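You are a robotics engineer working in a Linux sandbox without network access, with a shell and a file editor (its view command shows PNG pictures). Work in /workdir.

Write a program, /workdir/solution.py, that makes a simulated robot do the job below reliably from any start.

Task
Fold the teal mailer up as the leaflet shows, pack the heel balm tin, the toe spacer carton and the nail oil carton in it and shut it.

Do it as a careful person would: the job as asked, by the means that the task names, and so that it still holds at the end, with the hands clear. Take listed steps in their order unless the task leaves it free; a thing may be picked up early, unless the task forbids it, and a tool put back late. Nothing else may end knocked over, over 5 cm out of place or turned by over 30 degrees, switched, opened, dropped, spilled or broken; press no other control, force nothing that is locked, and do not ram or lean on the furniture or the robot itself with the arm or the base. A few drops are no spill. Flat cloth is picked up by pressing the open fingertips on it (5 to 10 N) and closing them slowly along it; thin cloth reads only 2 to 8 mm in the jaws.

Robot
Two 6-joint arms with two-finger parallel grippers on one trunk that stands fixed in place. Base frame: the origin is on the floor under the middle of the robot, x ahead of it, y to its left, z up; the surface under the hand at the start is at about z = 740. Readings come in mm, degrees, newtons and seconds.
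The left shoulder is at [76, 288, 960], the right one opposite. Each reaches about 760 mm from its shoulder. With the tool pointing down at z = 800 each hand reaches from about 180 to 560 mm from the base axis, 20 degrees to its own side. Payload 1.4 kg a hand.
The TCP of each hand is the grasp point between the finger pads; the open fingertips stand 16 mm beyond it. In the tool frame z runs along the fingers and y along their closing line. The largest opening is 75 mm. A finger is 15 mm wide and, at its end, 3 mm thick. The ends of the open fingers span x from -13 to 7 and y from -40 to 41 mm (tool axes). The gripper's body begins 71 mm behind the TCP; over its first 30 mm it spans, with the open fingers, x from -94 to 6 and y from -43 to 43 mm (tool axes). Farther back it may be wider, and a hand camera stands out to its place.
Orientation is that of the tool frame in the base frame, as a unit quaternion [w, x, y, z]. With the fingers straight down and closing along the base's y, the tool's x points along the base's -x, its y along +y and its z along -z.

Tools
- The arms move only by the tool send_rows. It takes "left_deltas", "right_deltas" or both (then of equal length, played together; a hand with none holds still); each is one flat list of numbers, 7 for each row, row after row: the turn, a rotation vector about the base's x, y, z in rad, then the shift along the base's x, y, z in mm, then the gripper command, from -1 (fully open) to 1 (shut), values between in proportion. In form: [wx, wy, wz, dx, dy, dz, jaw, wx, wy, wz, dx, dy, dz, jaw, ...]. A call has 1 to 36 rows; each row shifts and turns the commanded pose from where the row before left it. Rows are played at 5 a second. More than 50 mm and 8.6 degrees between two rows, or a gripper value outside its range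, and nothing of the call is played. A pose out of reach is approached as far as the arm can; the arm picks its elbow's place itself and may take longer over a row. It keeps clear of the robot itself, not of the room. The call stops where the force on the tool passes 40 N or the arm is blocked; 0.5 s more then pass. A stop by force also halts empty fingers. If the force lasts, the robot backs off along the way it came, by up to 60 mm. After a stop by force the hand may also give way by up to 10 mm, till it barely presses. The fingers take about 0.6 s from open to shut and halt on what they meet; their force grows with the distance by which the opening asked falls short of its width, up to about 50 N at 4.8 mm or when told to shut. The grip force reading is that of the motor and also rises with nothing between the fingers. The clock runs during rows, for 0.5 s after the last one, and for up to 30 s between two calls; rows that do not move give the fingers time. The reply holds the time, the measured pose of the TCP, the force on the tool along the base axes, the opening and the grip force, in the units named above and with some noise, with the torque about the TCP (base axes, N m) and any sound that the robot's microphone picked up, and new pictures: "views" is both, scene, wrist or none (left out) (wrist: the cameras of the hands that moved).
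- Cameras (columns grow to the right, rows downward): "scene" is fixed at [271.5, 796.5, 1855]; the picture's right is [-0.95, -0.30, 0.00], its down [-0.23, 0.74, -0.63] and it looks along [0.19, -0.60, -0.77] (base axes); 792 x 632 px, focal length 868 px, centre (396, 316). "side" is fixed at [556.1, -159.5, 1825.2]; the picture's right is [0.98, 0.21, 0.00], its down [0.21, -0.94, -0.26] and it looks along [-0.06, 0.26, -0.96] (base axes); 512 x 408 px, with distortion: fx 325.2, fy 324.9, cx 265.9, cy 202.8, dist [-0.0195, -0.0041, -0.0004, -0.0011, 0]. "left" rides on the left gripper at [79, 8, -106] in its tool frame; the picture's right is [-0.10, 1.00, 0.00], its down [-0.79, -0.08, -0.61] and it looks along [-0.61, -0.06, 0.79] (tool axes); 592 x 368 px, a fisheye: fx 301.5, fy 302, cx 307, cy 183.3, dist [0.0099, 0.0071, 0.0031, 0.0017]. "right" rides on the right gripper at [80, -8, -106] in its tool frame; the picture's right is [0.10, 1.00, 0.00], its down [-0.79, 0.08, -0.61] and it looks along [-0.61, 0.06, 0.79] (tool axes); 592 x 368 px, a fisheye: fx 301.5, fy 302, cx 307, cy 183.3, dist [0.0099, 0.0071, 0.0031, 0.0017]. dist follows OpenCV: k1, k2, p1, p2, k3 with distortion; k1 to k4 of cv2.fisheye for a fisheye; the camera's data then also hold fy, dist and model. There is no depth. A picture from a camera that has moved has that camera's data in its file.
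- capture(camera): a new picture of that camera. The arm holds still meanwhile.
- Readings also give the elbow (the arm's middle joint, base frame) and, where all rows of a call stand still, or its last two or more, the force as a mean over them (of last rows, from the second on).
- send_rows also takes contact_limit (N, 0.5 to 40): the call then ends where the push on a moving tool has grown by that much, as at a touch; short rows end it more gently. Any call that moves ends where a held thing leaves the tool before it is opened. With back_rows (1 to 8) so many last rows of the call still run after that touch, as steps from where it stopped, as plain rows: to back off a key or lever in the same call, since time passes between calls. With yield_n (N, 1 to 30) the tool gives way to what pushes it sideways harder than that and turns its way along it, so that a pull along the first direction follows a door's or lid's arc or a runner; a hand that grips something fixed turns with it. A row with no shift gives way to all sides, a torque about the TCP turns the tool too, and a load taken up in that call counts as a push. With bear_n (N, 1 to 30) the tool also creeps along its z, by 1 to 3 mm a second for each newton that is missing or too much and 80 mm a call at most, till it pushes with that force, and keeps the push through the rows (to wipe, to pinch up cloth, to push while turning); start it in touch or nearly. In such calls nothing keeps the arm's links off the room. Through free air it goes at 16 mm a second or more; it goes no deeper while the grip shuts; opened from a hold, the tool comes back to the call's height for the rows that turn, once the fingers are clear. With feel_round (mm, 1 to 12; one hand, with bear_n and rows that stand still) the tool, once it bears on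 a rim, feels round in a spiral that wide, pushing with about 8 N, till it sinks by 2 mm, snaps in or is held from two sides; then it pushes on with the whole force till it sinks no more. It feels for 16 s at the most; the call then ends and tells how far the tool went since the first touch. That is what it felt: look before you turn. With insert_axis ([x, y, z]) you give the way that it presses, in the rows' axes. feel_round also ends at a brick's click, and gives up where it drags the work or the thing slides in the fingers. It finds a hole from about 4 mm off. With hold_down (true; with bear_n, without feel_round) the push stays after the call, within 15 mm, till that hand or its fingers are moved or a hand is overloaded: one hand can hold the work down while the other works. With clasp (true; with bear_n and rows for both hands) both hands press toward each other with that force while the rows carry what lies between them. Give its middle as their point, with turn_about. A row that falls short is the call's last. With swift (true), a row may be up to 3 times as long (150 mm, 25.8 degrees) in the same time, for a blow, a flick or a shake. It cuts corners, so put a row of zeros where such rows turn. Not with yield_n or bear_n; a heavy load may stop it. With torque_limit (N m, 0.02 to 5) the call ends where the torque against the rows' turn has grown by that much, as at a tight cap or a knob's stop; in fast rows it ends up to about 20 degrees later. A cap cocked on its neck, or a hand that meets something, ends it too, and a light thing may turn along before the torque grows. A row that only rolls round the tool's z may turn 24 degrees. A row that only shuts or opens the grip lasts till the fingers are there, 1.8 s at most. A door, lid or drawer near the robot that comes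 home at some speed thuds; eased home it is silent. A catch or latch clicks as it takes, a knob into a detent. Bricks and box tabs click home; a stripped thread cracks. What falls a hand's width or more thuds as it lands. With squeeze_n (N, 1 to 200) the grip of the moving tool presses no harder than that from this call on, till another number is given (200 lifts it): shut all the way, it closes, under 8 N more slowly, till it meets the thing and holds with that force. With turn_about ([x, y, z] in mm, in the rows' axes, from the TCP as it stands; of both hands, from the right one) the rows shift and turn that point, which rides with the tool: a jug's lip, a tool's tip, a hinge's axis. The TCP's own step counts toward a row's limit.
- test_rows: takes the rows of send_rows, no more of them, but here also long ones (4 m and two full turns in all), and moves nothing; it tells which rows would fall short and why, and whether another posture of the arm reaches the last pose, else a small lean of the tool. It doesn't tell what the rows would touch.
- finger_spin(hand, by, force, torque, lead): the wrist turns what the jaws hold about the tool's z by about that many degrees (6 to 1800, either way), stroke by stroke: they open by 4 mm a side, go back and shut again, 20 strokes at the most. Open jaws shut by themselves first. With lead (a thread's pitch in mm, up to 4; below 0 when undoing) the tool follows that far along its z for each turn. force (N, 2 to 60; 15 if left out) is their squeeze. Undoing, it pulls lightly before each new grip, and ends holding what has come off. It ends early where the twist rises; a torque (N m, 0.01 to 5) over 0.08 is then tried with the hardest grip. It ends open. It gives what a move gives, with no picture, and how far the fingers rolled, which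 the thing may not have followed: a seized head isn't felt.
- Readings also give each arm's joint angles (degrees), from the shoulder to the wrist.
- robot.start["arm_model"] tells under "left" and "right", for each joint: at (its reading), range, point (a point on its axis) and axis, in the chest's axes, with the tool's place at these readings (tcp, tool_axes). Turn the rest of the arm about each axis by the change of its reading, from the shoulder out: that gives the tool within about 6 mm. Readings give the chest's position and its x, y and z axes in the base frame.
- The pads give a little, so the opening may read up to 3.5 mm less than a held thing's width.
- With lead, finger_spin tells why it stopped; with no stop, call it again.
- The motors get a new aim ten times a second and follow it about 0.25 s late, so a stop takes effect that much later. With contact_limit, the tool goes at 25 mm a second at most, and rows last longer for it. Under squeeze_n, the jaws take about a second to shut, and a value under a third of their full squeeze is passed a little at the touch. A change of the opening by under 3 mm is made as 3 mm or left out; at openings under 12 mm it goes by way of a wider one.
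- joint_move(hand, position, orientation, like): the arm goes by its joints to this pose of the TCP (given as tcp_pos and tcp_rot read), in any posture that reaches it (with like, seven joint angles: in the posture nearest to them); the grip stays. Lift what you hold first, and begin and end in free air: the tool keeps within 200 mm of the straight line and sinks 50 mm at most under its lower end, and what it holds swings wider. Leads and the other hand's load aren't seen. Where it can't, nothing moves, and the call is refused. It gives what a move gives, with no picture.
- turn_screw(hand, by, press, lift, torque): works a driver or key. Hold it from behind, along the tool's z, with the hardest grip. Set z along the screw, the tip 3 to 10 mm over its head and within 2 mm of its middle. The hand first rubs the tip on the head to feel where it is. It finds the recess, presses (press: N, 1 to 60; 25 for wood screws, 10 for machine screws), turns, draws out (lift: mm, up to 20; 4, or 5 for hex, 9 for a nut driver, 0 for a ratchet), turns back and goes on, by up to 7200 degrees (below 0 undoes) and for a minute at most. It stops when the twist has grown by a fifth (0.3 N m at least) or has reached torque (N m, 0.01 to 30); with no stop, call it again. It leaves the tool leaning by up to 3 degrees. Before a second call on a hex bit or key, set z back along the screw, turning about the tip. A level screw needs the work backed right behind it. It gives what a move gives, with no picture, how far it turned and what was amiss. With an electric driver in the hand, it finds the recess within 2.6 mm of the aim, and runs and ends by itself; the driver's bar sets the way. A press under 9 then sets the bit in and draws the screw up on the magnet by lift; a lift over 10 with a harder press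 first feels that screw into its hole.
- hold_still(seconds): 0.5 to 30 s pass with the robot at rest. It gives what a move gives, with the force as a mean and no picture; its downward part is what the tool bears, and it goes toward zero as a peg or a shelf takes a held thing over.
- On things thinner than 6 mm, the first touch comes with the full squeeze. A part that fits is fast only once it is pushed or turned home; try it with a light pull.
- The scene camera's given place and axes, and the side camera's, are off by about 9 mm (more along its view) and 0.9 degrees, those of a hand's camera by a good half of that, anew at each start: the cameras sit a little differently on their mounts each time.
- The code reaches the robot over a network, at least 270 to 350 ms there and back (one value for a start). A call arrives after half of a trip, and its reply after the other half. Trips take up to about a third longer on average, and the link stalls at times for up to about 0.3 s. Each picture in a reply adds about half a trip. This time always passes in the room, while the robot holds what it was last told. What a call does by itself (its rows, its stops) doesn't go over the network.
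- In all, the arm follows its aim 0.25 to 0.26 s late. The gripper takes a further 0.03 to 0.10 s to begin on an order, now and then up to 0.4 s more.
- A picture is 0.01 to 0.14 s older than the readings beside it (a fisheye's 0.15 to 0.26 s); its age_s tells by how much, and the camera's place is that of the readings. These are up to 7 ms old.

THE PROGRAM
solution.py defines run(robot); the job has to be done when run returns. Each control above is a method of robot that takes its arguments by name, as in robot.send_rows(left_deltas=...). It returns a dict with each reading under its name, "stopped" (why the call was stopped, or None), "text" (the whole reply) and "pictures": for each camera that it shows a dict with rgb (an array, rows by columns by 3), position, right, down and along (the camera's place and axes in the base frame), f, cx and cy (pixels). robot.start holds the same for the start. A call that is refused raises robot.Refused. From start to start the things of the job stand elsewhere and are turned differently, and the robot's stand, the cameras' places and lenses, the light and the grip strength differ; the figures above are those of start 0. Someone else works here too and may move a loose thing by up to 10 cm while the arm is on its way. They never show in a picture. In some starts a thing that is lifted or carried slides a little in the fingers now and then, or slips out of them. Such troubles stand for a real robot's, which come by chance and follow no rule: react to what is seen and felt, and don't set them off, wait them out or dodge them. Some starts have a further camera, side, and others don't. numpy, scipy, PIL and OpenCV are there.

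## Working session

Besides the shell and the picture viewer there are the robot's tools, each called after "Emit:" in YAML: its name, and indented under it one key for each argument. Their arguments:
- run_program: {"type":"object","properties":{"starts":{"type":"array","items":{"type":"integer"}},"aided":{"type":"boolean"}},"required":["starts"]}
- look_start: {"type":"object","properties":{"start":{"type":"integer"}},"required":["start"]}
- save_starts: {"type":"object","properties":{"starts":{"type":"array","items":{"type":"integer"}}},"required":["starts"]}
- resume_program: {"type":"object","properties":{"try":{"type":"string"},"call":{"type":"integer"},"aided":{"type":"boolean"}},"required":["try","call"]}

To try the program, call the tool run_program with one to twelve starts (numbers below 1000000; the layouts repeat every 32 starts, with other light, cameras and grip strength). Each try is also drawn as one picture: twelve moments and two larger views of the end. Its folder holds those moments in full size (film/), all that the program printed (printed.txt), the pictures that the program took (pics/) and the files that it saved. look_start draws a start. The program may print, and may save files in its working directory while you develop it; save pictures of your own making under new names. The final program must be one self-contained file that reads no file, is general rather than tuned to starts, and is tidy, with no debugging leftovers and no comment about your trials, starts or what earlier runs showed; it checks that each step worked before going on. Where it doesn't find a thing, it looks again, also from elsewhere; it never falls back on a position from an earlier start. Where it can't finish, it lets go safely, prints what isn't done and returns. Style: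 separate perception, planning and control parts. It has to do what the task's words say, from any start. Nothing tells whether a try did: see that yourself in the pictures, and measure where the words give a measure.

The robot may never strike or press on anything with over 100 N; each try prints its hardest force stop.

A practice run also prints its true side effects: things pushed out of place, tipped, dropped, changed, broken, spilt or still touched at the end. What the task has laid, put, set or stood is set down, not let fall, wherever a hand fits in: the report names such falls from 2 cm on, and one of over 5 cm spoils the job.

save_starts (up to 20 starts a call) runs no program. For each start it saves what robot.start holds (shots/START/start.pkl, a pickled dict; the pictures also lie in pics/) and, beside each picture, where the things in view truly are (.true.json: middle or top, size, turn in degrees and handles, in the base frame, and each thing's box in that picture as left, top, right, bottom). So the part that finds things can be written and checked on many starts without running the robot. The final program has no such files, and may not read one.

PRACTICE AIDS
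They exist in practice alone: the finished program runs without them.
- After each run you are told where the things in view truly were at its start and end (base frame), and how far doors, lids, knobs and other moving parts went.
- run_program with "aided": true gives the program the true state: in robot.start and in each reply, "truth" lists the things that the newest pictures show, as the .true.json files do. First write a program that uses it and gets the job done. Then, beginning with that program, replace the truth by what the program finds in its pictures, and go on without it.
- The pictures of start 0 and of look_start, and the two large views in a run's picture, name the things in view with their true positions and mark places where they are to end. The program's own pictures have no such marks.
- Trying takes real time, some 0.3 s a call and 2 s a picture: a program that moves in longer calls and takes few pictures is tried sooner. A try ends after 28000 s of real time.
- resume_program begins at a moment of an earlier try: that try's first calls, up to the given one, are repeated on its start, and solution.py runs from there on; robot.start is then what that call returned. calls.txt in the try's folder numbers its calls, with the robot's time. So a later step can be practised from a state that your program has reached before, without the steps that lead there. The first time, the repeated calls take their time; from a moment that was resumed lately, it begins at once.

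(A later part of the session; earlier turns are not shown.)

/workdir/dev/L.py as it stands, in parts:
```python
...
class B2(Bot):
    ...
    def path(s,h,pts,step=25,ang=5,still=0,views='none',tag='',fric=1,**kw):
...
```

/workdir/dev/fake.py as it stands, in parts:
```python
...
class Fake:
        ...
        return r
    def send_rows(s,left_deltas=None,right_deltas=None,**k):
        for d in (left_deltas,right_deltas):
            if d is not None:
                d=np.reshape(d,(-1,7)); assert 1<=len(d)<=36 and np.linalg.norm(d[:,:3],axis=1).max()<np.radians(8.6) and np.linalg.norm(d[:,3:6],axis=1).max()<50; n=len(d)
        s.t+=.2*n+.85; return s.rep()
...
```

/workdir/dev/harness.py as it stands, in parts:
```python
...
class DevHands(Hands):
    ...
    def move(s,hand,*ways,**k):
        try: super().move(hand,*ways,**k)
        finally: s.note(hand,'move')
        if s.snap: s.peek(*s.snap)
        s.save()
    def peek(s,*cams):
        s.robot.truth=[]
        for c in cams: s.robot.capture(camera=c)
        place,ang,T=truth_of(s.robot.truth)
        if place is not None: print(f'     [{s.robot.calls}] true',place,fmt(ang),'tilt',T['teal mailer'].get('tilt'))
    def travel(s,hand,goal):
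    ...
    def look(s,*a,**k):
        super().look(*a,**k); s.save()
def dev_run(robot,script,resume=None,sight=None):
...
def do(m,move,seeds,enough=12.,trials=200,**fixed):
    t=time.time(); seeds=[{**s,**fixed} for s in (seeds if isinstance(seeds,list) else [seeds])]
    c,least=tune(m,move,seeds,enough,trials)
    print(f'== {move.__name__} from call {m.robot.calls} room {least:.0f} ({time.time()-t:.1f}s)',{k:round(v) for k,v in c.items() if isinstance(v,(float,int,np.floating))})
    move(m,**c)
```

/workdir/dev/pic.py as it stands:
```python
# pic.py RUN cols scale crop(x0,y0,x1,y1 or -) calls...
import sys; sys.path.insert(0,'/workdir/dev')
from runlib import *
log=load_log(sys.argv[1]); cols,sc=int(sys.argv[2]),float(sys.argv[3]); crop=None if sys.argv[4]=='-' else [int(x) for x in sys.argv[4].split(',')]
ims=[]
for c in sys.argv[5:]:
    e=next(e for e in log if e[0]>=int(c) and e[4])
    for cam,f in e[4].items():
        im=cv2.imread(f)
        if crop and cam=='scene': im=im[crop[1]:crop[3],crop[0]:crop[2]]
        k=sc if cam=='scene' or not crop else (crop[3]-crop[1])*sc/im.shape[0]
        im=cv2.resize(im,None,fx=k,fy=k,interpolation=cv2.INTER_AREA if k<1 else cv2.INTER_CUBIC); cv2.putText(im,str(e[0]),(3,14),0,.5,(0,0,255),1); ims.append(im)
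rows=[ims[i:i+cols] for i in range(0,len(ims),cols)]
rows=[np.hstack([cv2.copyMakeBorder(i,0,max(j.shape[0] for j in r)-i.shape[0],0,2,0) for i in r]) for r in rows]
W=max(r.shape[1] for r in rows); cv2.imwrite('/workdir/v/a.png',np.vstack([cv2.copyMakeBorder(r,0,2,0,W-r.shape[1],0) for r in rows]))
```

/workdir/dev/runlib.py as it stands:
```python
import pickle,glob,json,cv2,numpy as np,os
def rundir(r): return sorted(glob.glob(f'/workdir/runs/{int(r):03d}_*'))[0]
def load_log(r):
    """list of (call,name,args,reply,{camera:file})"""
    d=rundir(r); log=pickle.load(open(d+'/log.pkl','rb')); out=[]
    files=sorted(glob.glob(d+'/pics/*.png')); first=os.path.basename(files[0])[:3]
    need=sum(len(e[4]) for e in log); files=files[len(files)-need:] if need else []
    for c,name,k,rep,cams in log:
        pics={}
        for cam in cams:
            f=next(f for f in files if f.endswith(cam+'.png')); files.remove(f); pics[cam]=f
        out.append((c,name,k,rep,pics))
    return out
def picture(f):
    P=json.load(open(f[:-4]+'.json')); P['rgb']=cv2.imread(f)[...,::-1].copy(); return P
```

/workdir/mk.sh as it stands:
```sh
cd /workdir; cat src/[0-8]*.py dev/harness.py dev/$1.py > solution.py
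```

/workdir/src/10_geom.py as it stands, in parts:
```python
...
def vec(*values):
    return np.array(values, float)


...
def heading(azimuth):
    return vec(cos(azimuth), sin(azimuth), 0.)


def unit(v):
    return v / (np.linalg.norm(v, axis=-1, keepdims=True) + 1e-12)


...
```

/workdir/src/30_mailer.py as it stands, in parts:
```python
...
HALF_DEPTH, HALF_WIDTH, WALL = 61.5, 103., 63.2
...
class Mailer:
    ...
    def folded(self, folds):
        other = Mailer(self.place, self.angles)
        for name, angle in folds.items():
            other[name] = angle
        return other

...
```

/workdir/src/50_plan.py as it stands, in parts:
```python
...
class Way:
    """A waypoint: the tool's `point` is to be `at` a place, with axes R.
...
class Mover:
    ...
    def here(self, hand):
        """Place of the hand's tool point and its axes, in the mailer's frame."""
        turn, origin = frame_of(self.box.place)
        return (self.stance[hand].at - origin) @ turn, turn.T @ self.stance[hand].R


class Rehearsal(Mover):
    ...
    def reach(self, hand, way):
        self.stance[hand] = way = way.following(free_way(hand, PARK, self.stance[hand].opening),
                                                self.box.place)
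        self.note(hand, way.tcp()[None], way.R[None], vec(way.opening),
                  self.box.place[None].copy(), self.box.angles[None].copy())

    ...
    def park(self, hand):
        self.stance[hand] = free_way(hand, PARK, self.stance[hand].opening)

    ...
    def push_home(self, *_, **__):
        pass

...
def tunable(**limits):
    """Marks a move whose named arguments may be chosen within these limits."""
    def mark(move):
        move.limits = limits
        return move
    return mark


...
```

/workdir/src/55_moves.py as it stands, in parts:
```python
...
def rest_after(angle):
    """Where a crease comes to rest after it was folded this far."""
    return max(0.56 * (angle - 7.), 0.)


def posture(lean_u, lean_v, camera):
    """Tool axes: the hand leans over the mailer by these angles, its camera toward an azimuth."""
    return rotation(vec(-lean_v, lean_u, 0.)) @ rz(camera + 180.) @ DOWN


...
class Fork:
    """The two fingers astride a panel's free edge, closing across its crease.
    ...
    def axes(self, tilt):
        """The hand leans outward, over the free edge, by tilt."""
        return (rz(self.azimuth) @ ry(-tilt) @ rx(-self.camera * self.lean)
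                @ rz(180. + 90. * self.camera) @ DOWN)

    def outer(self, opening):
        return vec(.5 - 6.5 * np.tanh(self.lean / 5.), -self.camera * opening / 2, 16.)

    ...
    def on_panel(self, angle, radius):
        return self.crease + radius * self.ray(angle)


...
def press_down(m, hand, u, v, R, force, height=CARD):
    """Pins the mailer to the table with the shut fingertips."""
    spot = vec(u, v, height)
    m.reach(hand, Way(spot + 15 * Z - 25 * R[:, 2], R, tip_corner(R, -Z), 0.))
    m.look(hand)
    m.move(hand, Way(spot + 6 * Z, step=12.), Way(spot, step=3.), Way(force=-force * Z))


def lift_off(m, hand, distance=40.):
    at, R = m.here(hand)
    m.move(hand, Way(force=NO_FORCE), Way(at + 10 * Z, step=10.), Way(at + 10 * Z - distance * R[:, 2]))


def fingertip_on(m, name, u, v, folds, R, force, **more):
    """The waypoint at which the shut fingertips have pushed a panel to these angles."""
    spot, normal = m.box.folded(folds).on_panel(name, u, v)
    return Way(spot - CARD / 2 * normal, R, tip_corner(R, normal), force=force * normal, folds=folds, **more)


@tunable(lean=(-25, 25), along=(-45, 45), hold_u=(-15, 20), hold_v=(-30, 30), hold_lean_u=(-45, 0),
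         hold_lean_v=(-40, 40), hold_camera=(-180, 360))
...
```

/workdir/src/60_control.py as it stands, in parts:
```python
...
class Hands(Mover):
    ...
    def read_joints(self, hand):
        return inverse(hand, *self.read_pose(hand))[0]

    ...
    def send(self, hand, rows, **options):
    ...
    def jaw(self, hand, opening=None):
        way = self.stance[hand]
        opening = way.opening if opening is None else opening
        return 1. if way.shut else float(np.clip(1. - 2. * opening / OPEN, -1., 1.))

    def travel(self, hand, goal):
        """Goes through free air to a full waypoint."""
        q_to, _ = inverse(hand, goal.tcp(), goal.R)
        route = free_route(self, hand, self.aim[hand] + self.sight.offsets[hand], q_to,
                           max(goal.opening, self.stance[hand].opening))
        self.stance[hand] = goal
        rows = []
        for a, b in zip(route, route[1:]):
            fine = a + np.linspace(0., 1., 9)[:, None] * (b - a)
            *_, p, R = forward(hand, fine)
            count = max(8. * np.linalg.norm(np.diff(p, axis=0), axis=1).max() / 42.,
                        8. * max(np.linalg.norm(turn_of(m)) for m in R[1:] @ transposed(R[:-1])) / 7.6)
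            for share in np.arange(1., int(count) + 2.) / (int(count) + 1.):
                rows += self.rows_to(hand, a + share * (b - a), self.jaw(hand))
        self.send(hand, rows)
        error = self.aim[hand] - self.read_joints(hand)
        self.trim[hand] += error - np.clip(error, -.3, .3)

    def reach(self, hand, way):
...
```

View /workdir/v/a.png

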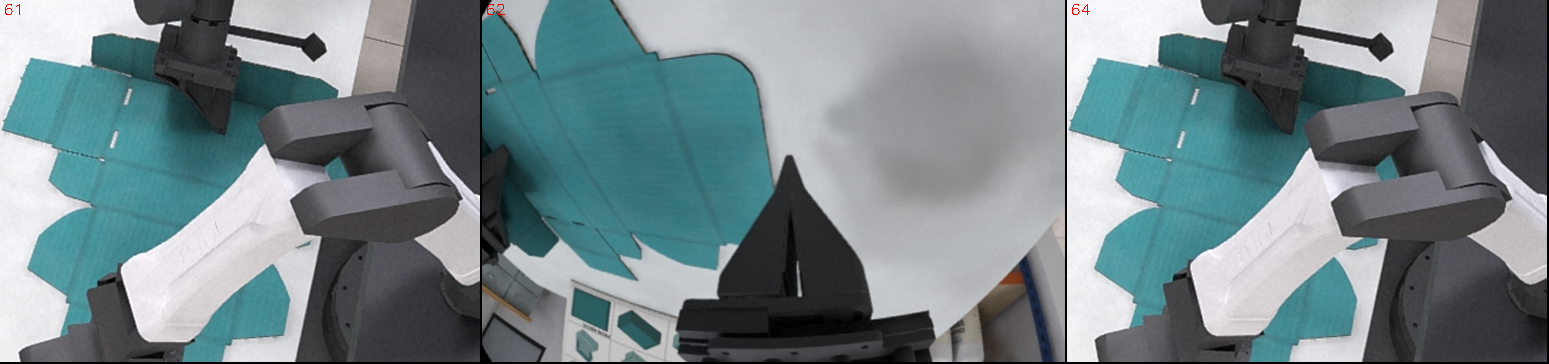

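```bash
cd /workdir && python3 - <<'E'
s=open('src/55_moves.py').read()
i=s.index("@tunable(lean=(-25, 25), along=(-45, 45), hold_u")
s=s[:i]+'''def lift_lid(m, fork, along):
    """The outer finger's pad bears on the tuck's edge and takes it up by friction."""
    edge = vec(301., along, 0.)
    m.reach('left', Way(edge + 14 * X + 30 * Z, fork.axes(15.), fork.outer(50.), 50., touch=('tuck', 'lid', 'back')))
    m.look('left')
    m.move('left', Way(edge + 14 * X + 8 * Z, step=10.), Way(edge + 14 * X + Z, force=-4 * Z, step=2.),
           Way(edge + Z, force=-4 * X - 3 * Z, rows=4), Way(force=-6 * X - Z, rows=2))

    def lifted(wall, tilt, depth, push, lift):
        folds = {'back': wall, 'lid': min(.7 * wall, 8.)}
        spot, normal = m.box.folded(folds).on_panel('tuck', *edge[:2])
        toward = unit(vec(HALF_DEPTH, along, 0.) - spot)
        return Way(spot, fork.axes(tilt), fork.outer(50.) - depth * Z, force=push * toward + lift * normal,
                   folds=folds, step=12.)

    for w in [lifted(*row) for row in ((1, 15, 0, 6, .6), (2, 17, 0, 6, 1.2), (4, 22, 0, 5, 1.2), (8, 30, 0, 5, 1.2),
                                       (14, 35, 0, 4, 1.2), (24, 38, 3, 3, 1.2), (40, 38, 12, 2, 1.2),
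                                       (60, 30, 20, 1, 1.2), (30, 38, 20, 0, 0))]:
        m.move('left', w)
    at, R = m.here('left')
    m.move('left', Way(at + 15 * X), Way(at + 15 * X - 40 * R[:, 2]))


@tunable(lean=(-25, 25), along=(-45, 45), hold_u=(-15, 20), hold_v=(-30, 30), hold_lean_u=(-45, 0),
         hold_lean_v=(-40, 40), hold_camera=(-180, 360))
def set_back_wall(m, camera, lean, along, hold_u, hold_v, hold_lean_u, hold_lean_v, hold_camera, angle):
    """The right hand pins the base; the left lifts the lid by its tuck and folds the wall over."""
    press_down(m, 'right', hold_u, along + hold_v, posture(-5., hold_lean_v, hold_camera), 18.)
    front = m.box['front']
    m.move('right', Way(R=posture(hold_lean_u, hold_lean_v, hold_camera), folds={'front': 58.}))
    sweep_lid(m, camera, lean, along, angle, front)


def sweep_lid(m, camera, lean, along, angle, front):
    fork = Fork('back', camera, lean, 0.)
    lift_lid(m, fork, along)

    def pushing(wall, u, tilt, force=330.):
        folds = {'back': wall, 'lid': force / 33. * (u - 124.7) / (u - HALF_DEPTH)}
        return fingertip_on(m, 'lid', u, along, folds, fork.axes(tilt), force / (u - HALF_DEPTH), step=16.)

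    first = pushing(m.box['back'], 285., 55., 0.)
    m.reach('left', Way(first.at + 50 * X - 15 * Z, first.R, first.point, 0., touch=('tuck', 'lid', 'back')))
    m.look('left')
    first = pushing(m.box['back'], 285., 55., 0.)
    m.move('left', Way(first.at + 12 * X - 15 * Z), first, pushing(55., 275., 55.), pushing(72., 260., 50.))
    m.move('left', pushing(85., 230., 45.), pushing(95., 190., 35.), pushing(105., 150., 25.), pushing(117., 138., 15.))
    lift_off(m, 'right', 130.)
    m.box['front'] = front
    m.park('right')
    m.move('left', pushing(135., 138., 10.), pushing(angle, 138., 10.))
    m.push_home('left', m.box.on_panel('lid', 138., along)[1])
    back = [pushing(a, 138., t, 0.) for a, t in ((130., 10.), (110., 20.), (rest_after(angle), 45.))]
    m.move('left', *back, Way(back[-1].at + vec(35., 0., 10.), folds={'lid': 2.}))
'''
open('src/55_moves.py','w').write(s)
E
cat > dev/t1.py <<'E'
def script(m):
    m.snap=('scene','left')
    sweep_lid(m,-1,5,30,152,71)
    m.look('left')
def run(robot): dev_run(robot,script,('018',59))
E
sed -i "s/        if place is not None: print(f'     \[{s.robot.calls}\] true',place,fmt(ang),'tilt',T\['teal mailer'\].get('tilt'))/        print(f'     [{s.robot.calls}] true',place,fmt(ang),'tilt',T.get('teal mailer',{}).get('tilt'))/" dev/harness.py
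sh mk.sh t1; python3 dev/fake.py 0; sed -n 58,60p runs/018_start0/calls.txt; wc -l runs/018_start0/calls.txt
```

```text
     [65] true None  tilt None
     [68] true None  tilt None
     [71] true None  tilt None
     [74] true None  tilt None
     [77] true None  tilt None
     [80] true None  tilt None
     [83] true None  tilt None
     [86] true None  tilt None
     [89] true None  tilt None
     [92] true None  tilt None
     [95] true None  tilt None
     [101] true None  tilt None
     [104] true None  tilt None
     [107] true None  tilt None
     [111] true None  tilt None
     [114] true None  tilt None
     [117] true None  tilt None
     [120] true None  tilt None
calls 122 time 67.85000000000004
58 87.1 s send_rows
59 87.5 s capture
60 89.6 s send_rows
77 runs/018_start0/calls.txt
```

Emit:
resume_program:
  try: "018_start0"
  call: 59
  aided: true

```text
start 0: the program ran to its end; ended at 158 s after 69 calls; force stops 0; side effects: none; picture: runs/019_start0/film.png
truly, at the start (base frame, mm): teal mailer middle [357.0, 34.0, 741.0], turned -76.0 degrees; heel balm tin middle [579.0, -226.0, 756.0], turned 132.0 degrees; teal mailer inside top [360.0, 35.0, 743.0], turned -76.0 degrees; toe spacer carton middle [524.0, -285.0, 756.0], turned 137.0 degrees; nail oil carton middle [473.0, -340.0, 757.0], turned 142.0 degrees; teal mailer front wall middle [266.0, 12.0, 741.0], turned to 0.0 degrees (shut 90.0, open 0.0); teal mailer left outer wall middle [325.0, 165.0, 741.0], turned to 0.0 degrees (shut 90.0, open 0.0); teal mailer left front ear middle [237.0, 136.0, 741.0], turned to -0.0 degrees (shut 90.0, open 0.0); teal mailer back wall middle [447.0, 56.0, 741.0], turned to -0.0 degrees (shut 90.0, open 0.0); teal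 mailer left wall top middle [316.0, 199.0, 741.0], turned to 0.0 degrees (shut 90.0, open 0.0); teal mailer left back ear middle [415.0, 180.0, 741.0], turned to 0.0 degrees (shut 90.0, open 0.0); teal mailer left inner wall middle [308.0, 232.0, 741.0], turned to 0.0 degrees (shut 90.0, open 0.0); teal mailer right outer wall middle [389.0, -97.0, 741.0], turned to 0.0 degrees (shut 90.0, open 0.0); teal mailer right front ear middle [298.0, -111.0, 741.0], turned to -0.0 degrees (shut 90.0, open 0.0); teal mailer right inner wall middle [405.0, -164.0, 741.0], turned to 0.0 degrees (shut 90.0, open 0.0); teal mailer right back ear middle [476.0, -68.0, 741.0], turned to 0.0 degrees (shut 90.0, open 0.0)
truly, at the end (base frame, mm): teal mailer middle [383.0, 144.0, 741.0], turned 2.0 degrees; heel balm tin middle [579.0, -226.0, 756.0], turned 132.0 degrees; teal mailer inside top [383.0, 148.0, 743.0], turned 2.0 degrees; toe spacer carton middle [524.0, -285.0, 756.0], turned 137.0 degrees; nail oil carton middle [473.0, -340.0, 757.0], turned 142.0 degrees; teal mailer back wall middle [380.0, 237.0, 742.0], turned to 0.2 degrees (shut 90.0, open 0.0); teal mailer left back ear middle [253.0, 231.0, 742.0], turned to 0.1 degrees (shut 90.0, open 0.0); teal mailer lid middle [377.0, 328.0, 742.0], turned to -0.3 degrees (shut 90.0, open 0.0); teal mailer left lid wing middle [261.0, 325.0, 742.0], turned to 0.2 degrees (shut 90.0, open 0.0); teal mailer left outer wall middle [248.0, 139.0, 742.0], turned to 0.4 degrees (shut 90.0, open 0.0); teal mailer tuck flap middle [373.0, 416.0, 742.0], turned to 0.9 degrees (shut 90.0, open 0.0); teal mailer left wall top middle [214.0, 137.0, 742.0], turned to -0.0 degrees (shut 90.0, open 0.0); teal mailer right lid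 wing middle [492.0, 333.0, 742.0], turned to 0.3 degrees (shut 90.0, open 0.0); teal mailer right back ear middle [507.0, 240.0, 742.0], turned to 0.1 degrees (shut 90.0, open 0.0); teal mailer front wall middle [386.0, 72.0, 771.0], turned to 70.4 degrees (shut 90.0, open 0.0); teal mailer left inner wall middle [179.0, 136.0, 742.0], turned to 0.0 degrees (shut 90.0, open 0.0)
truly, parts that move: teal mailer front wall turns from 90 (shut) to 0 (open) degrees: 0 at the start, 0 to 77.8 on the way, 70.4 at the end; teal mailer left outer wall turns from 90 (shut) to 0 (open) degrees: 0 at the start, 0 to 0.5 on the way, 0.4 at the end; teal mailer left front ear turns from 90 (shut) to 0 (open) degrees: -0 at the start, -6.6 to -0 on the way, -6.6 at the end; teal mailer back wall turns from 90 (shut) to 0 (open) degrees: -0 at the start, -0 to 6.8 on the way, 0.2 at the end; teal mailer left wall top turns from 90 (shut) to 0 (open) degrees: 0 at the start, 0 to 0 on the way, -0 at the end; teal mailer left back ear turns from 90 (shut) to 0 (open) degrees: 0 at the start, 0 to 0.1 on the way, 0.1 at the end; teal mailer left inner wall turns from 90 (shut) to 0 (open) degrees: 0 at the start, 0 to 0 on the way, 0 at the end; teal mailer right outer wall turns from 90 (shut) to 0 (open) degrees: 0 at the start, 0 to 0.4 on the way, 0.4 at the end
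   82.7] short [13.2 -2.6 -3.2] F [-0.2  0.9 -1. ] w 49.9
     [80] true [382.  141.2  92.1] fr=71 LFE=-7 RFE=-7 tilt 0
81 move l at [268.7  30.  120.5] short [10.4  0.1 -3.3] F [ 2.3 -2.6 -1.7] w 49.9
     [83] true [382.  141.2  92.1] fr=71 LFE=-7 RFE=-7 tilt 0
84 move l at [227.9  30.  173. ] short [ 6.7 -0.3 -0.7] F [ 1.8 -3.1 -0.6] w 49.9
     [86] true [382.  141.2  92.1] fr=71 LFE=-7 RFE=-7 tilt 0
87 move l at [159.1  30.  219.6] short [ 3.5 -1.6  0.3] F [ 0.2 -0.7 -0.9] w 49.9
     [89] true [382.  141.2  92.1] fr=71 LFE=-7 RFE=-7 tilt 0
90 move l at [255.2  30.  141.5] short [-1.5  0.6  0.9] F [-2.2  2.5 -0.7] w 49.9
     [92] true [382.  141.2  92.1] fr=71 LFE=-7 RFE=-7 tilt 0
93 move l at [294.7  33.5 172.9] short [-3.3  1.   0.6] F [-3.2  3.4 -1.1] w 49.9
     [95] true [382.  141.2  92.1] fr=71 LFE=-7 RFE=-7 tilt 0
96 travel l at [305.8  30.   96.9] short [-17.3  18.   22.8] F [-3.6  3.4  0.2] w 0.0
   [98] look: place [382.  141.2  92.1] was [382.  141.2  92.1] fr=71 LFE=-7 RFE=-7 tilt 0
99 move l at [108.6  30.  194. ] short [ 10.6 -23.8 -15.1] F [ 2.9 -3.5 -0.1] w 0.0
     [101] true [382.  141.4  91.9] fr=71 LFE=-7 RFE=-7 tilt 0
102 move l at [27.6 30.  70. ] short [  2.3 -35.5  -4.4] F [ 1.4 -0.5  0.3] w 0.0
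     [104] true [382.  141.4  91.9] fr=71 LFE=-7 RFE=-7 tilt 0
105 move r at [-68.3  39.  122.5] short [-2.8  5.5 -0.1] F [ 2.1 -3.4 -1.2] w 0.0
     [107] true [383.2 143.7  92.2] fr=70 LFE=-7 RFE=-7 tilt 0
108 travel r at [-496.2  120.1  222.3] short [ 1.4  3.7 -7. ] F [-0.5 -1.5  0.4] w 0.0
109 move l at [-5.6 30.  38.2] short [-10.  -31.8  -0.3] F [1.7 3.2 0.4] w 0.0
     [111] true [383.4 143.6  92. ] fr=70 LFE=-7 RFE=-7 tilt 0
112 move l at [-5.6 30.  38.2] short [ -8.8 -32.9   0.9] F [0.9 0.8 0.2] w 0.0
     [114] true [383.4 143.6  92. ] fr=70 LFE=-7 RFE=-7 tilt 0
115 move l at [-5.6 30.  38.2] short [ -8.3 -33.    1.8] F [-0.3  0.1 -0.1] w 0.0
     [117] true [383.4 143.6  92. ] fr=70 LFE=-7 RFE=-7 tilt 0
118 move l at [-5.6 30.  38.2] short [ -8.1 -32.8   1.8] F [ 0.6  0.5 -0.6] w 0.0
     [120] true [383.4 143.6  92. ] fr=70 LFE=-7 RFE=-7 tilt 0
121 move l at [-5.6 30.  38.2] short [ -8.5 -33.9   4.2] F [-0.  -0.3 -1.1] w 0.0
     [123] true [383.4 143.6  92. ] fr=70 LFE=-7 RFE=-7 tilt 0
124 move l at [109.6  30.   86.8] short [  3.2 -24.3  -8.9] F [-1.9  2.7 -0.1] w 0.0
     [126] true [383.2 143.7  92.2] fr=70 LFE=-7 tilt 0
   [128] look: place [383.2 143.7  92.2] was [382.  141.2  92.1] fr=70 tilt 0
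calls 128 time 156.1
```

```bash
cd /workdir && head -14 runs/019_start0/printed.txt; python3 dev/pic.py 19 3 0.9 - 65 68 71 74 77 80; python3 - <<'E'
import sys; sys.path.insert(0,'/workdir/dev')
from runlib import *
for c,n,k,r,p in load_log(19):
    if c in (96,99): print(c,len(k['left_deltas'])//7,r['text'][:300].replace('\n',' | '))
E
```

```text
60 travel l at [315.  30.  30.] short [-0.1  0.1  0.8] F [1.1 0.6 2.4] w 49.9
   [62] look: place [382.  141.2  92.1] was [382.  141.2  92.1] fr=71 LFE=-7 RFE=-7 tilt 0
63 move l at [301.  30.   1.] short [ 4.7 -1.3  0. ] F [ 5.6 -1.3  1.3] w 50.4
     [65] true [382.  141.2  92.1] fr=71 LFE=-7 RFE=-7 tilt 0
66 move l at [300.9  30.    7.7] short [ 4.5 -0.9  1.7] F [ 5.2 -1.5 -2.1] w 50.4
     [68] true [382.  141.2  92.1] fr=71 LFE=-7 RFE=-7 tilt 0
69 move l at [300.7  30.   14.1] short [ 4.3 -0.7  0.4] F [ 3.8  0.4 -2.4] w 50.4
     [71] true [382.  141.2  92.1] fr=71 ba=2 li=2 LFE=-7 RFE=-7 tilt 0
72 move l at [299.6  30.   26.7] short [ 4.4 -0.9  0.7] F [0.4 1.8 0.7] w 50.2
     [74] true [382.  141.2  92.1] fr=71 ba=4 li=3 LFE=-7 RFE=-7 tilt 0
75 move l at [295.4  30.   51.7] short [ 4.5 -0.5  1.5] F [ 0.7  1.7 -0.4] w 50.2
     [77] true [382.  141.2  92.1] fr=71 ba=7 li=6 LFE=-7 RFE=-7 tilt 0
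78 move l at [286.3  30.   82.7] short [13.2 -2.6 -3.2] F [-0.2  0.9 -1. ] w 49.9
     [80] true [382.  141.2  92.1] fr=71 LFE=-7 RFE=-7 tilt 0
96 3 time_s: 122.0 | left_tcp_pos: [355.0, 479.0, 824.3] | left_tcp_rot: [0.098, -0.002, 0.899, -0.427] | left_force: [-3.3, -3.7, 0.2] | left_moment: [0.02, 0.03, -0.03] | left_width: 0.0 | left_grasp_force: 38.7 | left_joint angles: [-45.2, 59.4, 0.0, 67.4, 87.4, 48.2, -58.3] | left_elbow: [234.0, 475.1, 1094.0] | right
99 25 time_s: 128.8 | left_tcp_pos: [328.5, 253.6, 960.3] | left_tcp_rot: [-0.015, -0.054, 0.891, -0.451] | left_force: [3.4, 3.0, -0.1] | left_moment: [-0.05, 0.01, -0.01] | left_width: 0.0 | left_grasp_force: 38.1 | left_joint angles: [-16.5, 19.4, 0.0, 103.6, 76.1, 38.9, -18.8] | left_elbow: [163.1, 330.9, 1209.0] | rig
```

View /workdir/v/a.png

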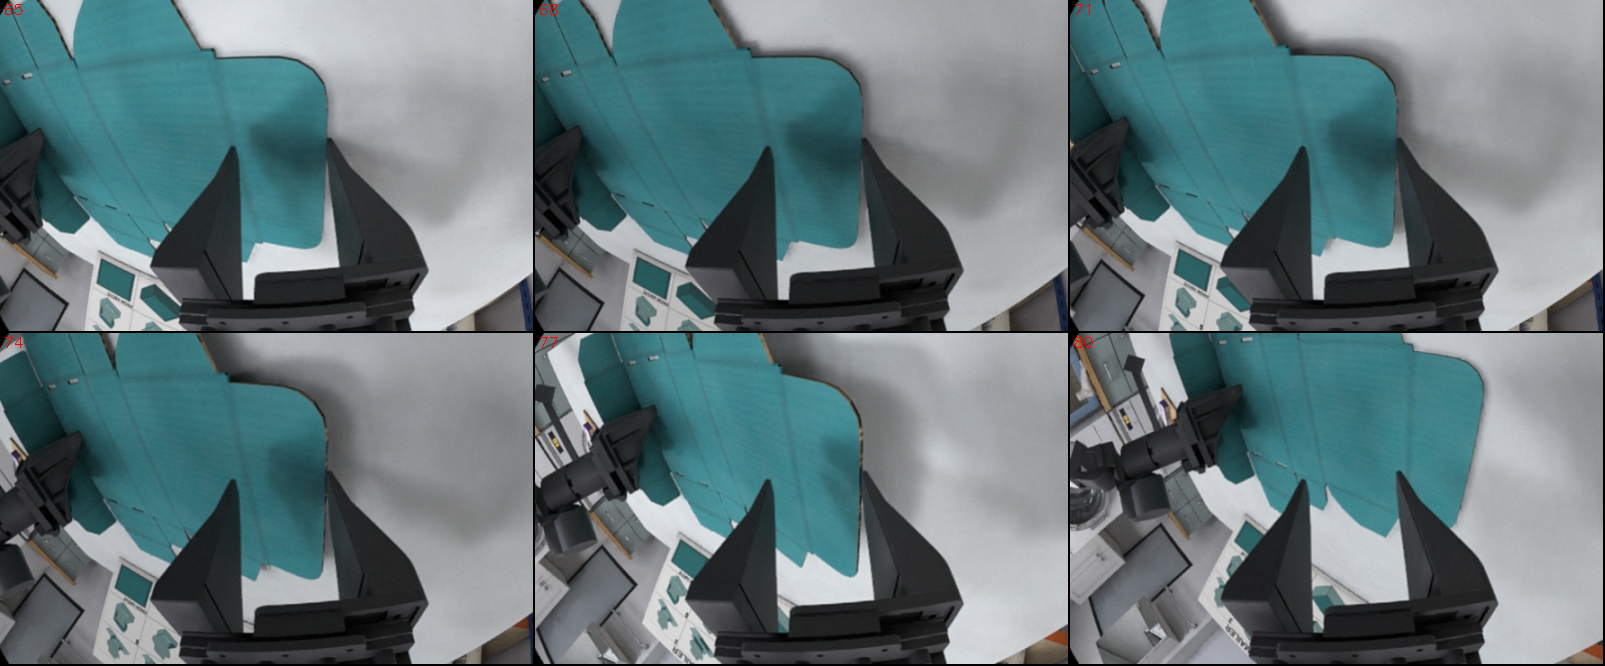

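```bash
cd /workdir && python3 - <<'E'
s=open('src/55_moves.py').read()
i=s.index("    def lifted(wall"); j=s.index("@tunable(lean=(-25, 25), along=(-45, 45), hold_u")
s=s[:i]+'''    def lifted(wall, tilt, depth, push, lift):
        folds = {'back': wall, 'lid': min(.8 * wall, 6.)}
        spot, normal = m.box.folded(folds).on_panel('tuck', *edge[:2])
        toward = unit(vec(HALF_DEPTH, along, 0.) - spot)
        return Way(spot, fork.axes(tilt), fork.outer(50.) - depth * Z, force=push * toward + lift * normal,
                   folds=folds, step=12., turn=4.)

    for w in [lifted(*row) for row in ((1.5, 30, 0, 8, .4), (3, 58, 0, 8, .6), (4, 58, 25, 2, .8), (20, 50, 25, 0, 1.2),
                                       (45, 35, 25, 0, 1.2), (75, 12, 25, 0, 1.2), (100, -8, 25, 0, 1.3), (55, 25, 25, 0, 0))]:
        m.move('left', w)
    at, R = m.here('left')
    m.move('left', Way(at + 10 * X - 50 * R[:, 2]))


'''+s[j:]
s=s.replace("Way(force=-6 * X - Z, rows=2))","Way(force=-8 * X - Z, rows=2))")
i=s.index("    first = pushing(m.box['back'], 285"); j=s.index("    lift_off(m, 'right', 130.)")
s=s[:i]+'''    first = pushing(m.box['back'], 200., 55., 0.)
    m.reach('left', Way(first.at + 60 * X, first.R, first.point, 0., touch=('tuck', 'lid', 'back')))
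    m.look('left')
    first = pushing(m.box['back'], 200., 55., 0.)
    m.move('left', Way(first.at + 12 * X), first, pushing(72., 190., 55.))
    m.move('left', pushing(85., 180., 45.), pushing(95., 165., 35.), pushing(105., 150., 25.), pushing(117., 138., 15.))
'''+s[j:]
open('src/55_moves.py','w').write(s)
s=open('src/60_control.py').read()
s=s.replace("""        self.send(hand, rows)
        error = self.aim[hand] - self.read_joints(hand)
        self.trim[hand] += error - np.clip(error, -.3, .3)
""","""        still = [[0.] * 6 + [self.jaw(hand)]]
        self.send(hand, rows + 2 * still)
        if np.abs(self.aim[hand] - self.read_joints(hand)).max() > 1.5:
            self.send(hand, 3 * still)
        error = np.clip(self.aim[hand] - self.read_joints(hand), -1.5, 1.5)
        self.trim[hand] += error - np.clip(error, -.3, .3)
""")
open('src/60_control.py','w').write(s)
E
sh mk.sh t1; python3 dev/fake.py 0 | tail -1
```

```text
calls 114 time 67.35000000000002
```

Emit:
resume_program:
  try: "018_start0"
  call: 59
  aided: true

```text
start 0: the program ran to its end; ended at 154 s after 55 calls; force stops 0; side effects: none; picture: runs/020_start0/film.png
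truly, at the start (base frame, mm): teal mailer middle [357.0, 34.0, 741.0], turned -76.0 degrees; heel balm tin middle [579.0, -226.0, 756.0], turned 132.0 degrees; teal mailer inside top [360.0, 35.0, 743.0], turned -76.0 degrees; toe spacer carton middle [524.0, -285.0, 756.0], turned 137.0 degrees; nail oil carton middle [473.0, -340.0, 757.0], turned 142.0 degrees; teal mailer front wall middle [266.0, 12.0, 741.0], turned to 0.0 degrees (shut 90.0, open 0.0); teal mailer left outer wall middle [325.0, 165.0, 741.0], turned to 0.0 degrees (shut 90.0, open 0.0); teal mailer left front ear middle [237.0, 136.0, 741.0], turned to -0.0 degrees (shut 90.0, open 0.0); teal mailer back wall middle [447.0, 56.0, 741.0], turned to -0.0 degrees (shut 90.0, open 0.0); teal mailer left wall top middle [316.0, 199.0, 741.0], turned to 0.0 degrees (shut 90.0, open 0.0); teal mailer left back ear middle [415.0, 180.0, 741.0], turned to 0.0 degrees (shut 90.0, open 0.0); teal mailer left inner wall middle [308.0, 232.0, 741.0], turned to 0.0 degrees (shut 90.0, open 0.0); teal mailer right outer wall middle [389.0, -97.0, 741.0], turned to 0.0 degrees (shut 90.0, open 0.0); teal mailer right front ear middle [298.0, -111.0, 741.0], turned to -0.0 degrees (shut 90.0, open 0.0); teal mailer right inner wall middle [405.0, -164.0, 741.0], turned to 0.0 degrees (shut 90.0, open 0.0); teal mailer right back ear middle [476.0, -68.0, 741.0], turned to 0.0 degrees (shut 90.0, open 0.0)
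truly, at the end (base frame, mm): teal mailer middle [384.0, 144.0, 742.0], turned 2.0 degrees; heel balm tin middle [579.0, -226.0, 756.0], turned 132.0 degrees; teal mailer inside top [383.0, 148.0, 743.0], turned 2.0 degrees; toe spacer carton middle [524.0, -285.0, 756.0], turned 137.0 degrees; nail oil carton middle [473.0, -340.0, 757.0], turned 142.0 degrees; teal mailer back wall middle [380.0, 237.0, 742.0], turned to -0.0 degrees (shut 90.0, open 0.0); teal mailer lid middle [377.0, 328.0, 742.0], turned to -0.0 degrees (shut 90.0, open 0.0); teal mailer left back ear middle [253.0, 231.0, 742.0], turned to 0.1 degrees (shut 90.0, open 0.0); teal mailer left lid wing middle [261.0, 325.0, 742.0], turned to 0.1 degrees (shut 90.0, open 0.0); teal mailer tuck flap middle [373.0, 416.0, 742.0], turned to 0.1 degrees (shut 90.0, open 0.0); teal mailer right lid wing middle [492.0, 334.0, 742.0], turned to 0.1 degrees (shut 90.0, open 0.0); teal mailer right back ear middle [507.0, 240.0, 742.0], turned to 0.1 degrees (shut 90.0, open 0.0); teal mailer left outer wall middle [249.0, 139.0, 742.0], turned to 0.4 degrees (shut 90.0, open 0.0); teal mailer front wall middle [386.0, 72.0, 771.0], turned to 70.3 degrees (shut 90.0, open 0.0); teal mailer left wall top middle [214.0, 138.0, 742.0], turned to -0.0 degrees (shut 90.0, open 0.0); teal mailer right outer wall middle [519.0, 149.0, 742.0], turned to 0.4 degrees (shut 90.0, open 0.0)
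truly, parts that move: teal mailer front wall turns from 90 (shut) to 0 (open) degrees: 0 at the start, 0 to 71.4 on the way, 70.3 at the end; teal mailer left outer wall turns from 90 (shut) to 0 (open) degrees: 0 at the start, 0 to 0.5 on the way, 0.4 at the end; teal mailer left front ear turns from 90 (shut) to 0 (open) degrees: -0 at the start, -6.6 to -0 on the way, -6.6 at the end; teal mailer back wall turns from 90 (shut) to 0 (open) degrees: -0 at the start, -0 to 0.8 on the way, -0 at the end; teal mailer left wall top turns from 90 (shut) to 0 (open) degrees: 0 at the start, 0 to 0 on the way, -0 at the end; teal mailer left back ear turns from 90 (shut) to 0 (open) degrees: 0 at the start, 0 to 0.1 on the way, 0.1 at the end; teal mailer left inner wall turns from 90 (shut) to 0 (open) degrees: 0 at the start, 0 to 0 on the way, 0 at the end; teal mailer right outer wall turns from 90 (shut) to 0 (open) degrees: 0 at the start, 0 to 0.4 on the way, 0.4 at the end
tilt 0
63 move l at [301.  30.   1.] short [ 4.7 -2.   0. ] F [5.4 0.9 3.6] w 50.4
     [65] true [382.  141.2  92.1] fr=71 LFE=-7 RFE=-7 tilt 0
66 move l at [300.8  30.   11.4] short [ 4.4 -1.4  3.3] F [3.4 2.4 0.1] w 50.4
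     [68] true [382.  141.2  92.1] fr=71 LFE=-7 RFE=-7 tilt 0
69 move l at [300.1  30.   21.3] short [15.3  1.7  1.9] F [-2.7  3.   0.8] w 49.9
     [71] true [382.  141.2  92.1] fr=71 LFE=-7 RFE=-7 tilt 0
72 move l at [299.5  30.   27.9] short [ 7.6 -1.1 -2.2] F [ 2.9 -1.4 -1.4] w 49.9
     [74] true [382.  141.2  92.1] fr=71 LFE=-7 RFE=-7 tilt 0
75 move l at [279.3  30.  100.3] short [ 1.7 -0.7 -2.8] F [ 2.2 -2.2 -1.3] w 49.9
     [77] true [382.  141.2  92.1] fr=71 LFE=-7 RFE=-7 tilt 0
78 move l at [217.1  30.  183.1] short [ 3.2  0.4 -0.4] F [ 0.5 -1.1 -0.8] w 49.9
     [80] true [382.  141.2  92.1] fr=71 LFE=-7 RFE=-7 tilt 0
81 move l at [105.4  30.  236.6] short [ 4.8  0.5 -2. ] F [ 0.7  0.8 -1.8] w 49.9
     [83] true [382.  141.2  92.1] fr=71 LFE=-7 RFE=-7 tilt 0
84 move l at [  1.9  30.  233.1] short [ 4.9 -0.4  1.3] F [ 3.5  2.4 -1.1] w 49.9
     [86] true [382.  141.2  92.1] fr=71 LFE=-7 RFE=-7 tilt 0
87 move l at [183.2  30.  207.4] short [-1.4 -0.4 -0.1] F [-0.9  2.1 -1. ] w 49.9
     [89] true [382.  141.2  92.1] fr=71 LFE=-7 RFE=-7 tilt 0
90 move l at [214.3  34.4 252.5] short [-1.5 -1.1  1.4] F [-2.1  4.2 -1.8] w 49.9
     [92] true [382.  141.4  91.9] fr=71 LFE=-7 RFE=-7 tilt 0
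93 travel l at [202.1  30.  114. ] short [-0.9 -0.1  1.4] F [ 0.1 -0.3  0.5] w 0.0
   [95] look: place [382.  141.4  91.9] was [382.  141.2  92.1] fr=71 LFE=-7 RFE=-7 tilt 0
96 move l at [ 97.   30.  124.8] short [ 5.7 -1.4 -5.8] F [ 1.7 -2.4 -0.5] w 0.0
     [98] true [382.  141.4  91.9] fr=71 LFE=-7 RFE=-7 tilt 0
99 move l at [27.6 30.  70. ] short [10.7 -3.6 -2.1] F [ 1.9  4.7 -0.1] w 0.0
     [101] true [382.  141.4  91.9] fr=71 LFE=-7 RFE=-7 tilt 0
102 move r at [-68.6  38.8 122.5] short [-2.7  5.6 -2.1] F [ 2.  -1.9 -0.6] w 0.0
     [104] true [383.6 144.2  92.2] fr=70 LFE=-7 RFE=-7 tilt 0
106 travel r at [-496.8  118.3  222.3] short [ 2.1  3.1 -5.6] F [-0.7 -1.5  1. ] w 0.0
107 move l at [-5.6 30.  38.2] short [ 3.6 -3.   1.6] F [ 1.3  2.7 -0.2] w 0.0
     [109] true [383.6 144.2  92.2] fr=70 LFE=-7 RFE=-7 tilt 0
110 move l at [109.6  30.   86.8] short [-2.7  0.3  0.1] F [-1.4  2.2 -0.3] w 0.0
     [112] true [383.6 144.2  92.2] fr=70 tilt 0
   [114] look: place [383.6 144.2  92.2] was [382.  141.4  91.9] fr=70 tilt 0
calls 114 time 152.4
```

```bash
cd /workdir && python3 - <<'E'
s=open('src/55_moves.py').read()
i=s.index("def lift_lid"); j=s.index("@tunable(lean=(-25, 25), along=(-45, 45), hold_u")
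s=s[:i]+'''def lift_lid(m, fork, along, push=9., angle=35., tilt=8.):
    """The outer finger's pad bears on the tuck's edge and takes it up by friction."""
    edge = vec(301., along, 0.)
    m.reach('left', Way(edge + 14 * X + 30 * Z, fork.axes(tilt), fork.outer(50.), 50., touch=('tuck', 'lid', 'back')))
    m.look('left')

    def lifted(wall, push, lift):
        folds = {'back': wall, 'lid': min(.8 * wall, 6.)}
        spot, normal = m.box.folded(folds).on_panel('tuck', *edge[:2])
        toward = unit(vec(HALF_DEPTH, along, 0.) - spot)
        return Way(spot, fork.axes(tilt - .7 * (wall + folds['lid'])), force=push * toward + lift * normal,
                   folds=folds, step=14.)

    m.move('left', Way(edge + 14 * X + 8 * Z, step=10.), Way(edge + 14 * X + Z, force=-4 * Z, step=2.),
           Way(edge + Z, force=-4 * X - 3 * Z, rows=4), Way(force=-push * X - 2 * Z, rows=2))
    m.move('left', *(lifted(wall, push, 1.2) for wall in (2., 7., 15., 25., angle)))
    rest = rest_after(angle)
    m.move('left', lifted((rest + angle) / 2, push, .5), lifted(rest, 0., 0.))
    at, R = m.here('left')
    m.move('left', Way(at + 15 * X - 40 * R[:, 2]))


'''+s[j:]
open('src/55_moves.py','w').write(s)
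E
cat > dev/t1.py <<'E'
def script(m):
    m.snap=('scene','left')
    lift_lid(m,Fork('back',-1,5,0.),30)
def run(robot): dev_run(robot,script,('018',59))
E
sh mk.sh t1; python3 dev/fake.py 0 | tail -1
```

```text
calls 74 time 17.65
```

Emit:
resume_program:
  try: "018_start0"
  call: 59
  aided: true

```text
start 0: the program ran to its end; ended at 105 s after 15 calls; force stops 0; side effects: parcel is still touched; parcel front is still touched; picture: runs/021_start0/film.png
truly, at the start (base frame, mm): teal mailer middle [357.0, 34.0, 741.0], turned -76.0 degrees; heel balm tin middle [579.0, -226.0, 756.0], turned 132.0 degrees; teal mailer inside top [360.0, 35.0, 743.0], turned -76.0 degrees; toe spacer carton middle [524.0, -285.0, 756.0], turned 137.0 degrees; nail oil carton middle [473.0, -340.0, 757.0], turned 142.0 degrees; teal mailer front wall middle [266.0, 12.0, 741.0], turned to 0.0 degrees (shut 90.0, open 0.0); teal mailer left outer wall middle [325.0, 165.0, 741.0], turned to 0.0 degrees (shut 90.0, open 0.0); teal mailer left front ear middle [237.0, 136.0, 741.0], turned to -0.0 degrees (shut 90.0, open 0.0); teal mailer back wall middle [447.0, 56.0, 741.0], turned to -0.0 degrees (shut 90.0, open 0.0); teal mailer left wall top middle [316.0, 199.0, 741.0], turned to 0.0 degrees (shut 90.0, open 0.0); teal mailer left back ear middle [415.0, 180.0, 741.0], turned to 0.0 degrees (shut 90.0, open 0.0); teal mailer left inner wall middle [308.0, 232.0, 741.0], turned to 0.0 degrees (shut 90.0, open 0.0); teal mailer right outer wall middle [389.0, -97.0, 741.0], turned to 0.0 degrees (shut 90.0, open 0.0); teal mailer right front ear middle [298.0, -111.0, 741.0], turned to -0.0 degrees (shut 90.0, open 0.0); teal mailer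 right inner wall middle [405.0, -164.0, 741.0], turned to 0.0 degrees (shut 90.0, open 0.0); teal mailer right back ear middle [476.0, -68.0, 741.0], turned to 0.0 degrees (shut 90.0, open 0.0)
truly, at the end (base frame, mm): teal mailer middle [382.0, 141.0, 741.0], turned 2.0 degrees; heel balm tin middle [579.0, -226.0, 756.0], turned 132.0 degrees; teal mailer inside top [382.0, 145.0, 743.0], turned 2.0 degrees; toe spacer carton middle [524.0, -285.0, 756.0], turned 137.0 degrees; nail oil carton middle [473.0, -340.0, 757.0], turned 142.0 degrees; teal mailer front wall middle [385.0, 70.0, 771.0], turned to 71.1 degrees (shut 90.0, open 0.0); teal mailer left outer wall middle [247.0, 136.0, 742.0], turned to 0.5 degrees (shut 90.0, open 0.0); teal mailer tuck flap middle [372.0, 409.0, 776.0], turned to 1.0 degrees (shut 90.0, open 0.0); teal mailer back wall middle [379.0, 234.0, 741.0], turned to -0.0 degrees (shut 90.0, open 0.0); teal mailer left front ear middle [258.0, 62.0, 769.0], turned to -6.6 degrees (shut 90.0, open 0.0); teal mailer left wall top middle [212.0, 135.0, 742.0], turned to -0.0 degrees (shut 90.0, open 0.0); teal mailer left back ear middle [251.0, 228.0, 742.0], turned to 0.1 degrees (shut 90.0, open 0.0); teal mailer lid middle [375.0, 324.0, 755.0], turned to 13.3 degrees (shut 90.0, open 0.0); teal mailer right outer wall middle [517.0, 146.0, 742.0], turned to 0.4 degrees (shut 90.0, open 0.0); teal mailer right front ear middle [512.0, 72.0, 769.0], turned to -6.6 degrees (shut 90.0, open 0.0); teal mailer left lid wing middle [260.0, 320.0, 756.0], turned to 0.1 degrees (shut 90.0, open 0.0)
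truly, parts that move: teal mailer front wall turns from 90 (shut) to 0 (open) degrees: 0 at the start, 0 to 71.4 on the way, 71.1 at the end; teal mailer left outer wall turns from 90 (shut) to 0 (open) degrees: 0 at the start, 0 to 0.5 on the way, 0.5 at the end; teal mailer left front ear turns from 90 (shut) to 0 (open) degrees: -0 at the start, -6.6 to -0 on the way, -6.6 at the end; teal mailer back wall turns from 90 (shut) to 0 (open) degrees: -0 at the start, -0 to 10.2 on the way, -0 at the end; teal mailer left wall top turns from 90 (shut) to 0 (open) degrees: 0 at the start, 0 to 0 on the way, -0 at the end; teal mailer left back ear turns from 90 (shut) to 0 (open) degrees: 0 at the start, 0 to 0.1 on the way, 0.1 at the end; teal mailer left inner wall turns from 90 (shut) to 0 (open) degrees: 0 at the start, 0 to 0 on the way, 0 at the end; teal mailer right outer wall turns from 90 (shut) to 0 (open) degrees: 0 at the start, 0 to 0.4 on the way, 0.4 at the end
60 travel l at [315.  30.  30.] short [-0.4 -0.3  0.8] F [0.9 0.5 1.6] w 49.9
   [62] look: place [382.  141.2  92.1] was [382.  141.2  92.1] fr=71 LFE=-7 RFE=-7 tilt 0
63 move l at [301.  30.   1.] short [ 4.7 -2.6  0.8] F [ 7.7 -1.3  3.4] w 50.6
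     [65] true [382.  141.2  92.1] fr=71 LFE=-7 RFE=-7 tilt 0
66 move l at [246.3  30.  153.3] short [12.2 -0.1  6.5] F [ 3.9  0.1 -0.4] w 50.4
     [68] true [382.  141.2  92.1] fr=71 ba=10 li=38 LFE=-7 RFE=-7 tu=6 tilt 0
69 move l at [286.2  30.   83.6] short [ 0.4 -2.9  1.9] F [ 0.6 -2.6 -0.3] w 49.9
     [71] true [382.  141.2  92.1] fr=71 li=13 LFE=-7 RFE=-7 tilt 0
72 move l at [296.2  33.5 123.1] short [-0.1  0.8 -1.9] F [-0.  -3.  -0.9] w 49.9
     [74] true [382.  141.2  92.1] fr=71 li=13 LFE=-7 RFE=-7 tilt 0
calls 74 time 104.0
```

```bash
cd /workdir && python3 - <<'E'
s=open('src/55_moves.py').read()
i=s.index("def lift_lid")
s=s[:i]+'''HOLD_LIMITS = dict(hold_u=(-15, 20), hold_v=(20, 70), hold_lean_u=(-45, 0), hold_lean_v=(-40, 40),
                   hold_camera=(-180, 360))


@tunable(lean=(-25, 45), azimuth=(180, 200))
def lift_lid(m, lean, azimuth, push=8., angle=55.):
    """The outer finger's pad bears on the far edge of a wing and takes it up by friction."""
    fork = Fork('back', -1, lean, 0.)
    fork.azimuth = azimuth
    inward, edge, wide, tilt = heading(azimuth), vec(230., 110., 0.), 45., 8.
    m.reach('left', Way(edge - 14 * inward + 30 * Z, fork.axes(tilt), fork.outer(wide), wide, touch=('left wing',)))
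    m.look('left')

    def lifted(wall, push, lift):
        folds = {'back': wall, 'lid': min(.7 * wall, 3.5 * lift)}
        spot, normal = m.box.folded(folds).on_panel('left wing', *edge[:2])
        toward = unit(vec(HALF_DEPTH, 65., 0.) - spot)
        return Way(spot, fork.axes(tilt - .5 * (wall + folds['lid'])), force=push * toward + lift * normal,
                   folds=folds, step=12.)

    m.move('left', Way(edge - 14 * inward + 8 * Z, step=10.), Way(edge - 14 * inward + Z, force=-4 * Z, step=2.),
           Way(edge + Z, force=4 * inward - 3 * Z, rows=4), Way(force=push * inward - 2 * Z, rows=2))
    m.move('left', *(lifted(wall, push, 1.8) for wall in (3., 9., 18., 30., 42., angle)))
    rest = rest_after(angle)
    m.move('left', lifted((rest + angle) / 2, push, .8), lifted(rest, 0., 0.))
    at, R = m.here('left')
    m.move('left', Way(at - 15 * inward - 40 * R[:, 2]))


@tunable(**HOLD_LIMITS)
def pin_for_back_wall(m, hold_u, hold_v, hold_lean_u, hold_lean_v, hold_camera):
    press_down(m, 'right', hold_u, hold_v, posture(-5., hold_lean_v, hold_camera), 18.)
    m.move('right', Way(R=posture(hold_lean_u, hold_lean_v, hold_camera), folds={'front': 65.}))


@tunable(lean=(-25, 25), along=(0, 60))
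def sweep_lid(m, lean, along, angle):
    fork = Fork('back', -1, lean, 0.)

    def pushing(wall, u, tilt, force=330.):
        folds = {'back': wall, 'lid': force / 33. * (u - 124.7) / (u - HALF_DEPTH)}
        return fingertip_on(m, 'lid', u, along, folds, fork.axes(tilt), force / (u - HALF_DEPTH), step=18.)

    first = pushing(m.box['back'], 280., 52., 0.)
    m.reach('left', Way(first.at + 55 * X - 18 * Z, first.R, first.point, 0., touch=('tuck', 'lid', 'back')))
    m.look('left')
    first = pushing(m.box['back'], 280., 52., 0.)
    m.move('left', Way(first.at - 22 * Z), pushing(m.box['back'] + 15., 278., 52.), pushing(56., 270., 52.), pushing(72., 255., 50.))
    m.move('left', pushing(85., 225., 45.), pushing(95., 190., 35.), pushing(105., 155., 25.), pushing(117., 138., 15.))
    lift_off(m, 'right', 130.)
    m.park('right')
    m.move('left', pushing(135., 138., 10.), pushing(angle, 138., 10.))
    m.push_home('left', m.box.on_panel('lid', 138., along)[1])
    back = [pushing(a, 138., t, 0.) for a, t in ((130., 10.), (110., 20.), (rest_after(angle), 45.))]
    m.move('left', *back, Way(back[-1].at + vec(35., 0., 10.), folds={'lid': 2.}))
'''
open('src/55_moves.py','w').write(s)
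E
cat > dev/t1.py <<'E'
def script(m):
    m.snap=('scene','left')
    do(m,lift_lid,dict(lean=25,azimuth=192))
    m.look('left')
    if not globals().get('DRY') and m.box['back']<10: return
    do(m,sweep_lid,dict(lean=5,along=30,angle=154),enough=0)
def run(robot): dev_run(robot,script,('018',59))
E
sh mk.sh t1; python3 dev/fake.py 0 | grep -v true
```

```text
== lift_lid from call 59 room 2 (1.4s) {'lean': 0, 'azimuth': 199}
== sweep_lid from call 76 room 1 (0.0s) {'lean': 6, 'along': 29, 'angle': 154}
calls 97 time 52.50000000000002
```

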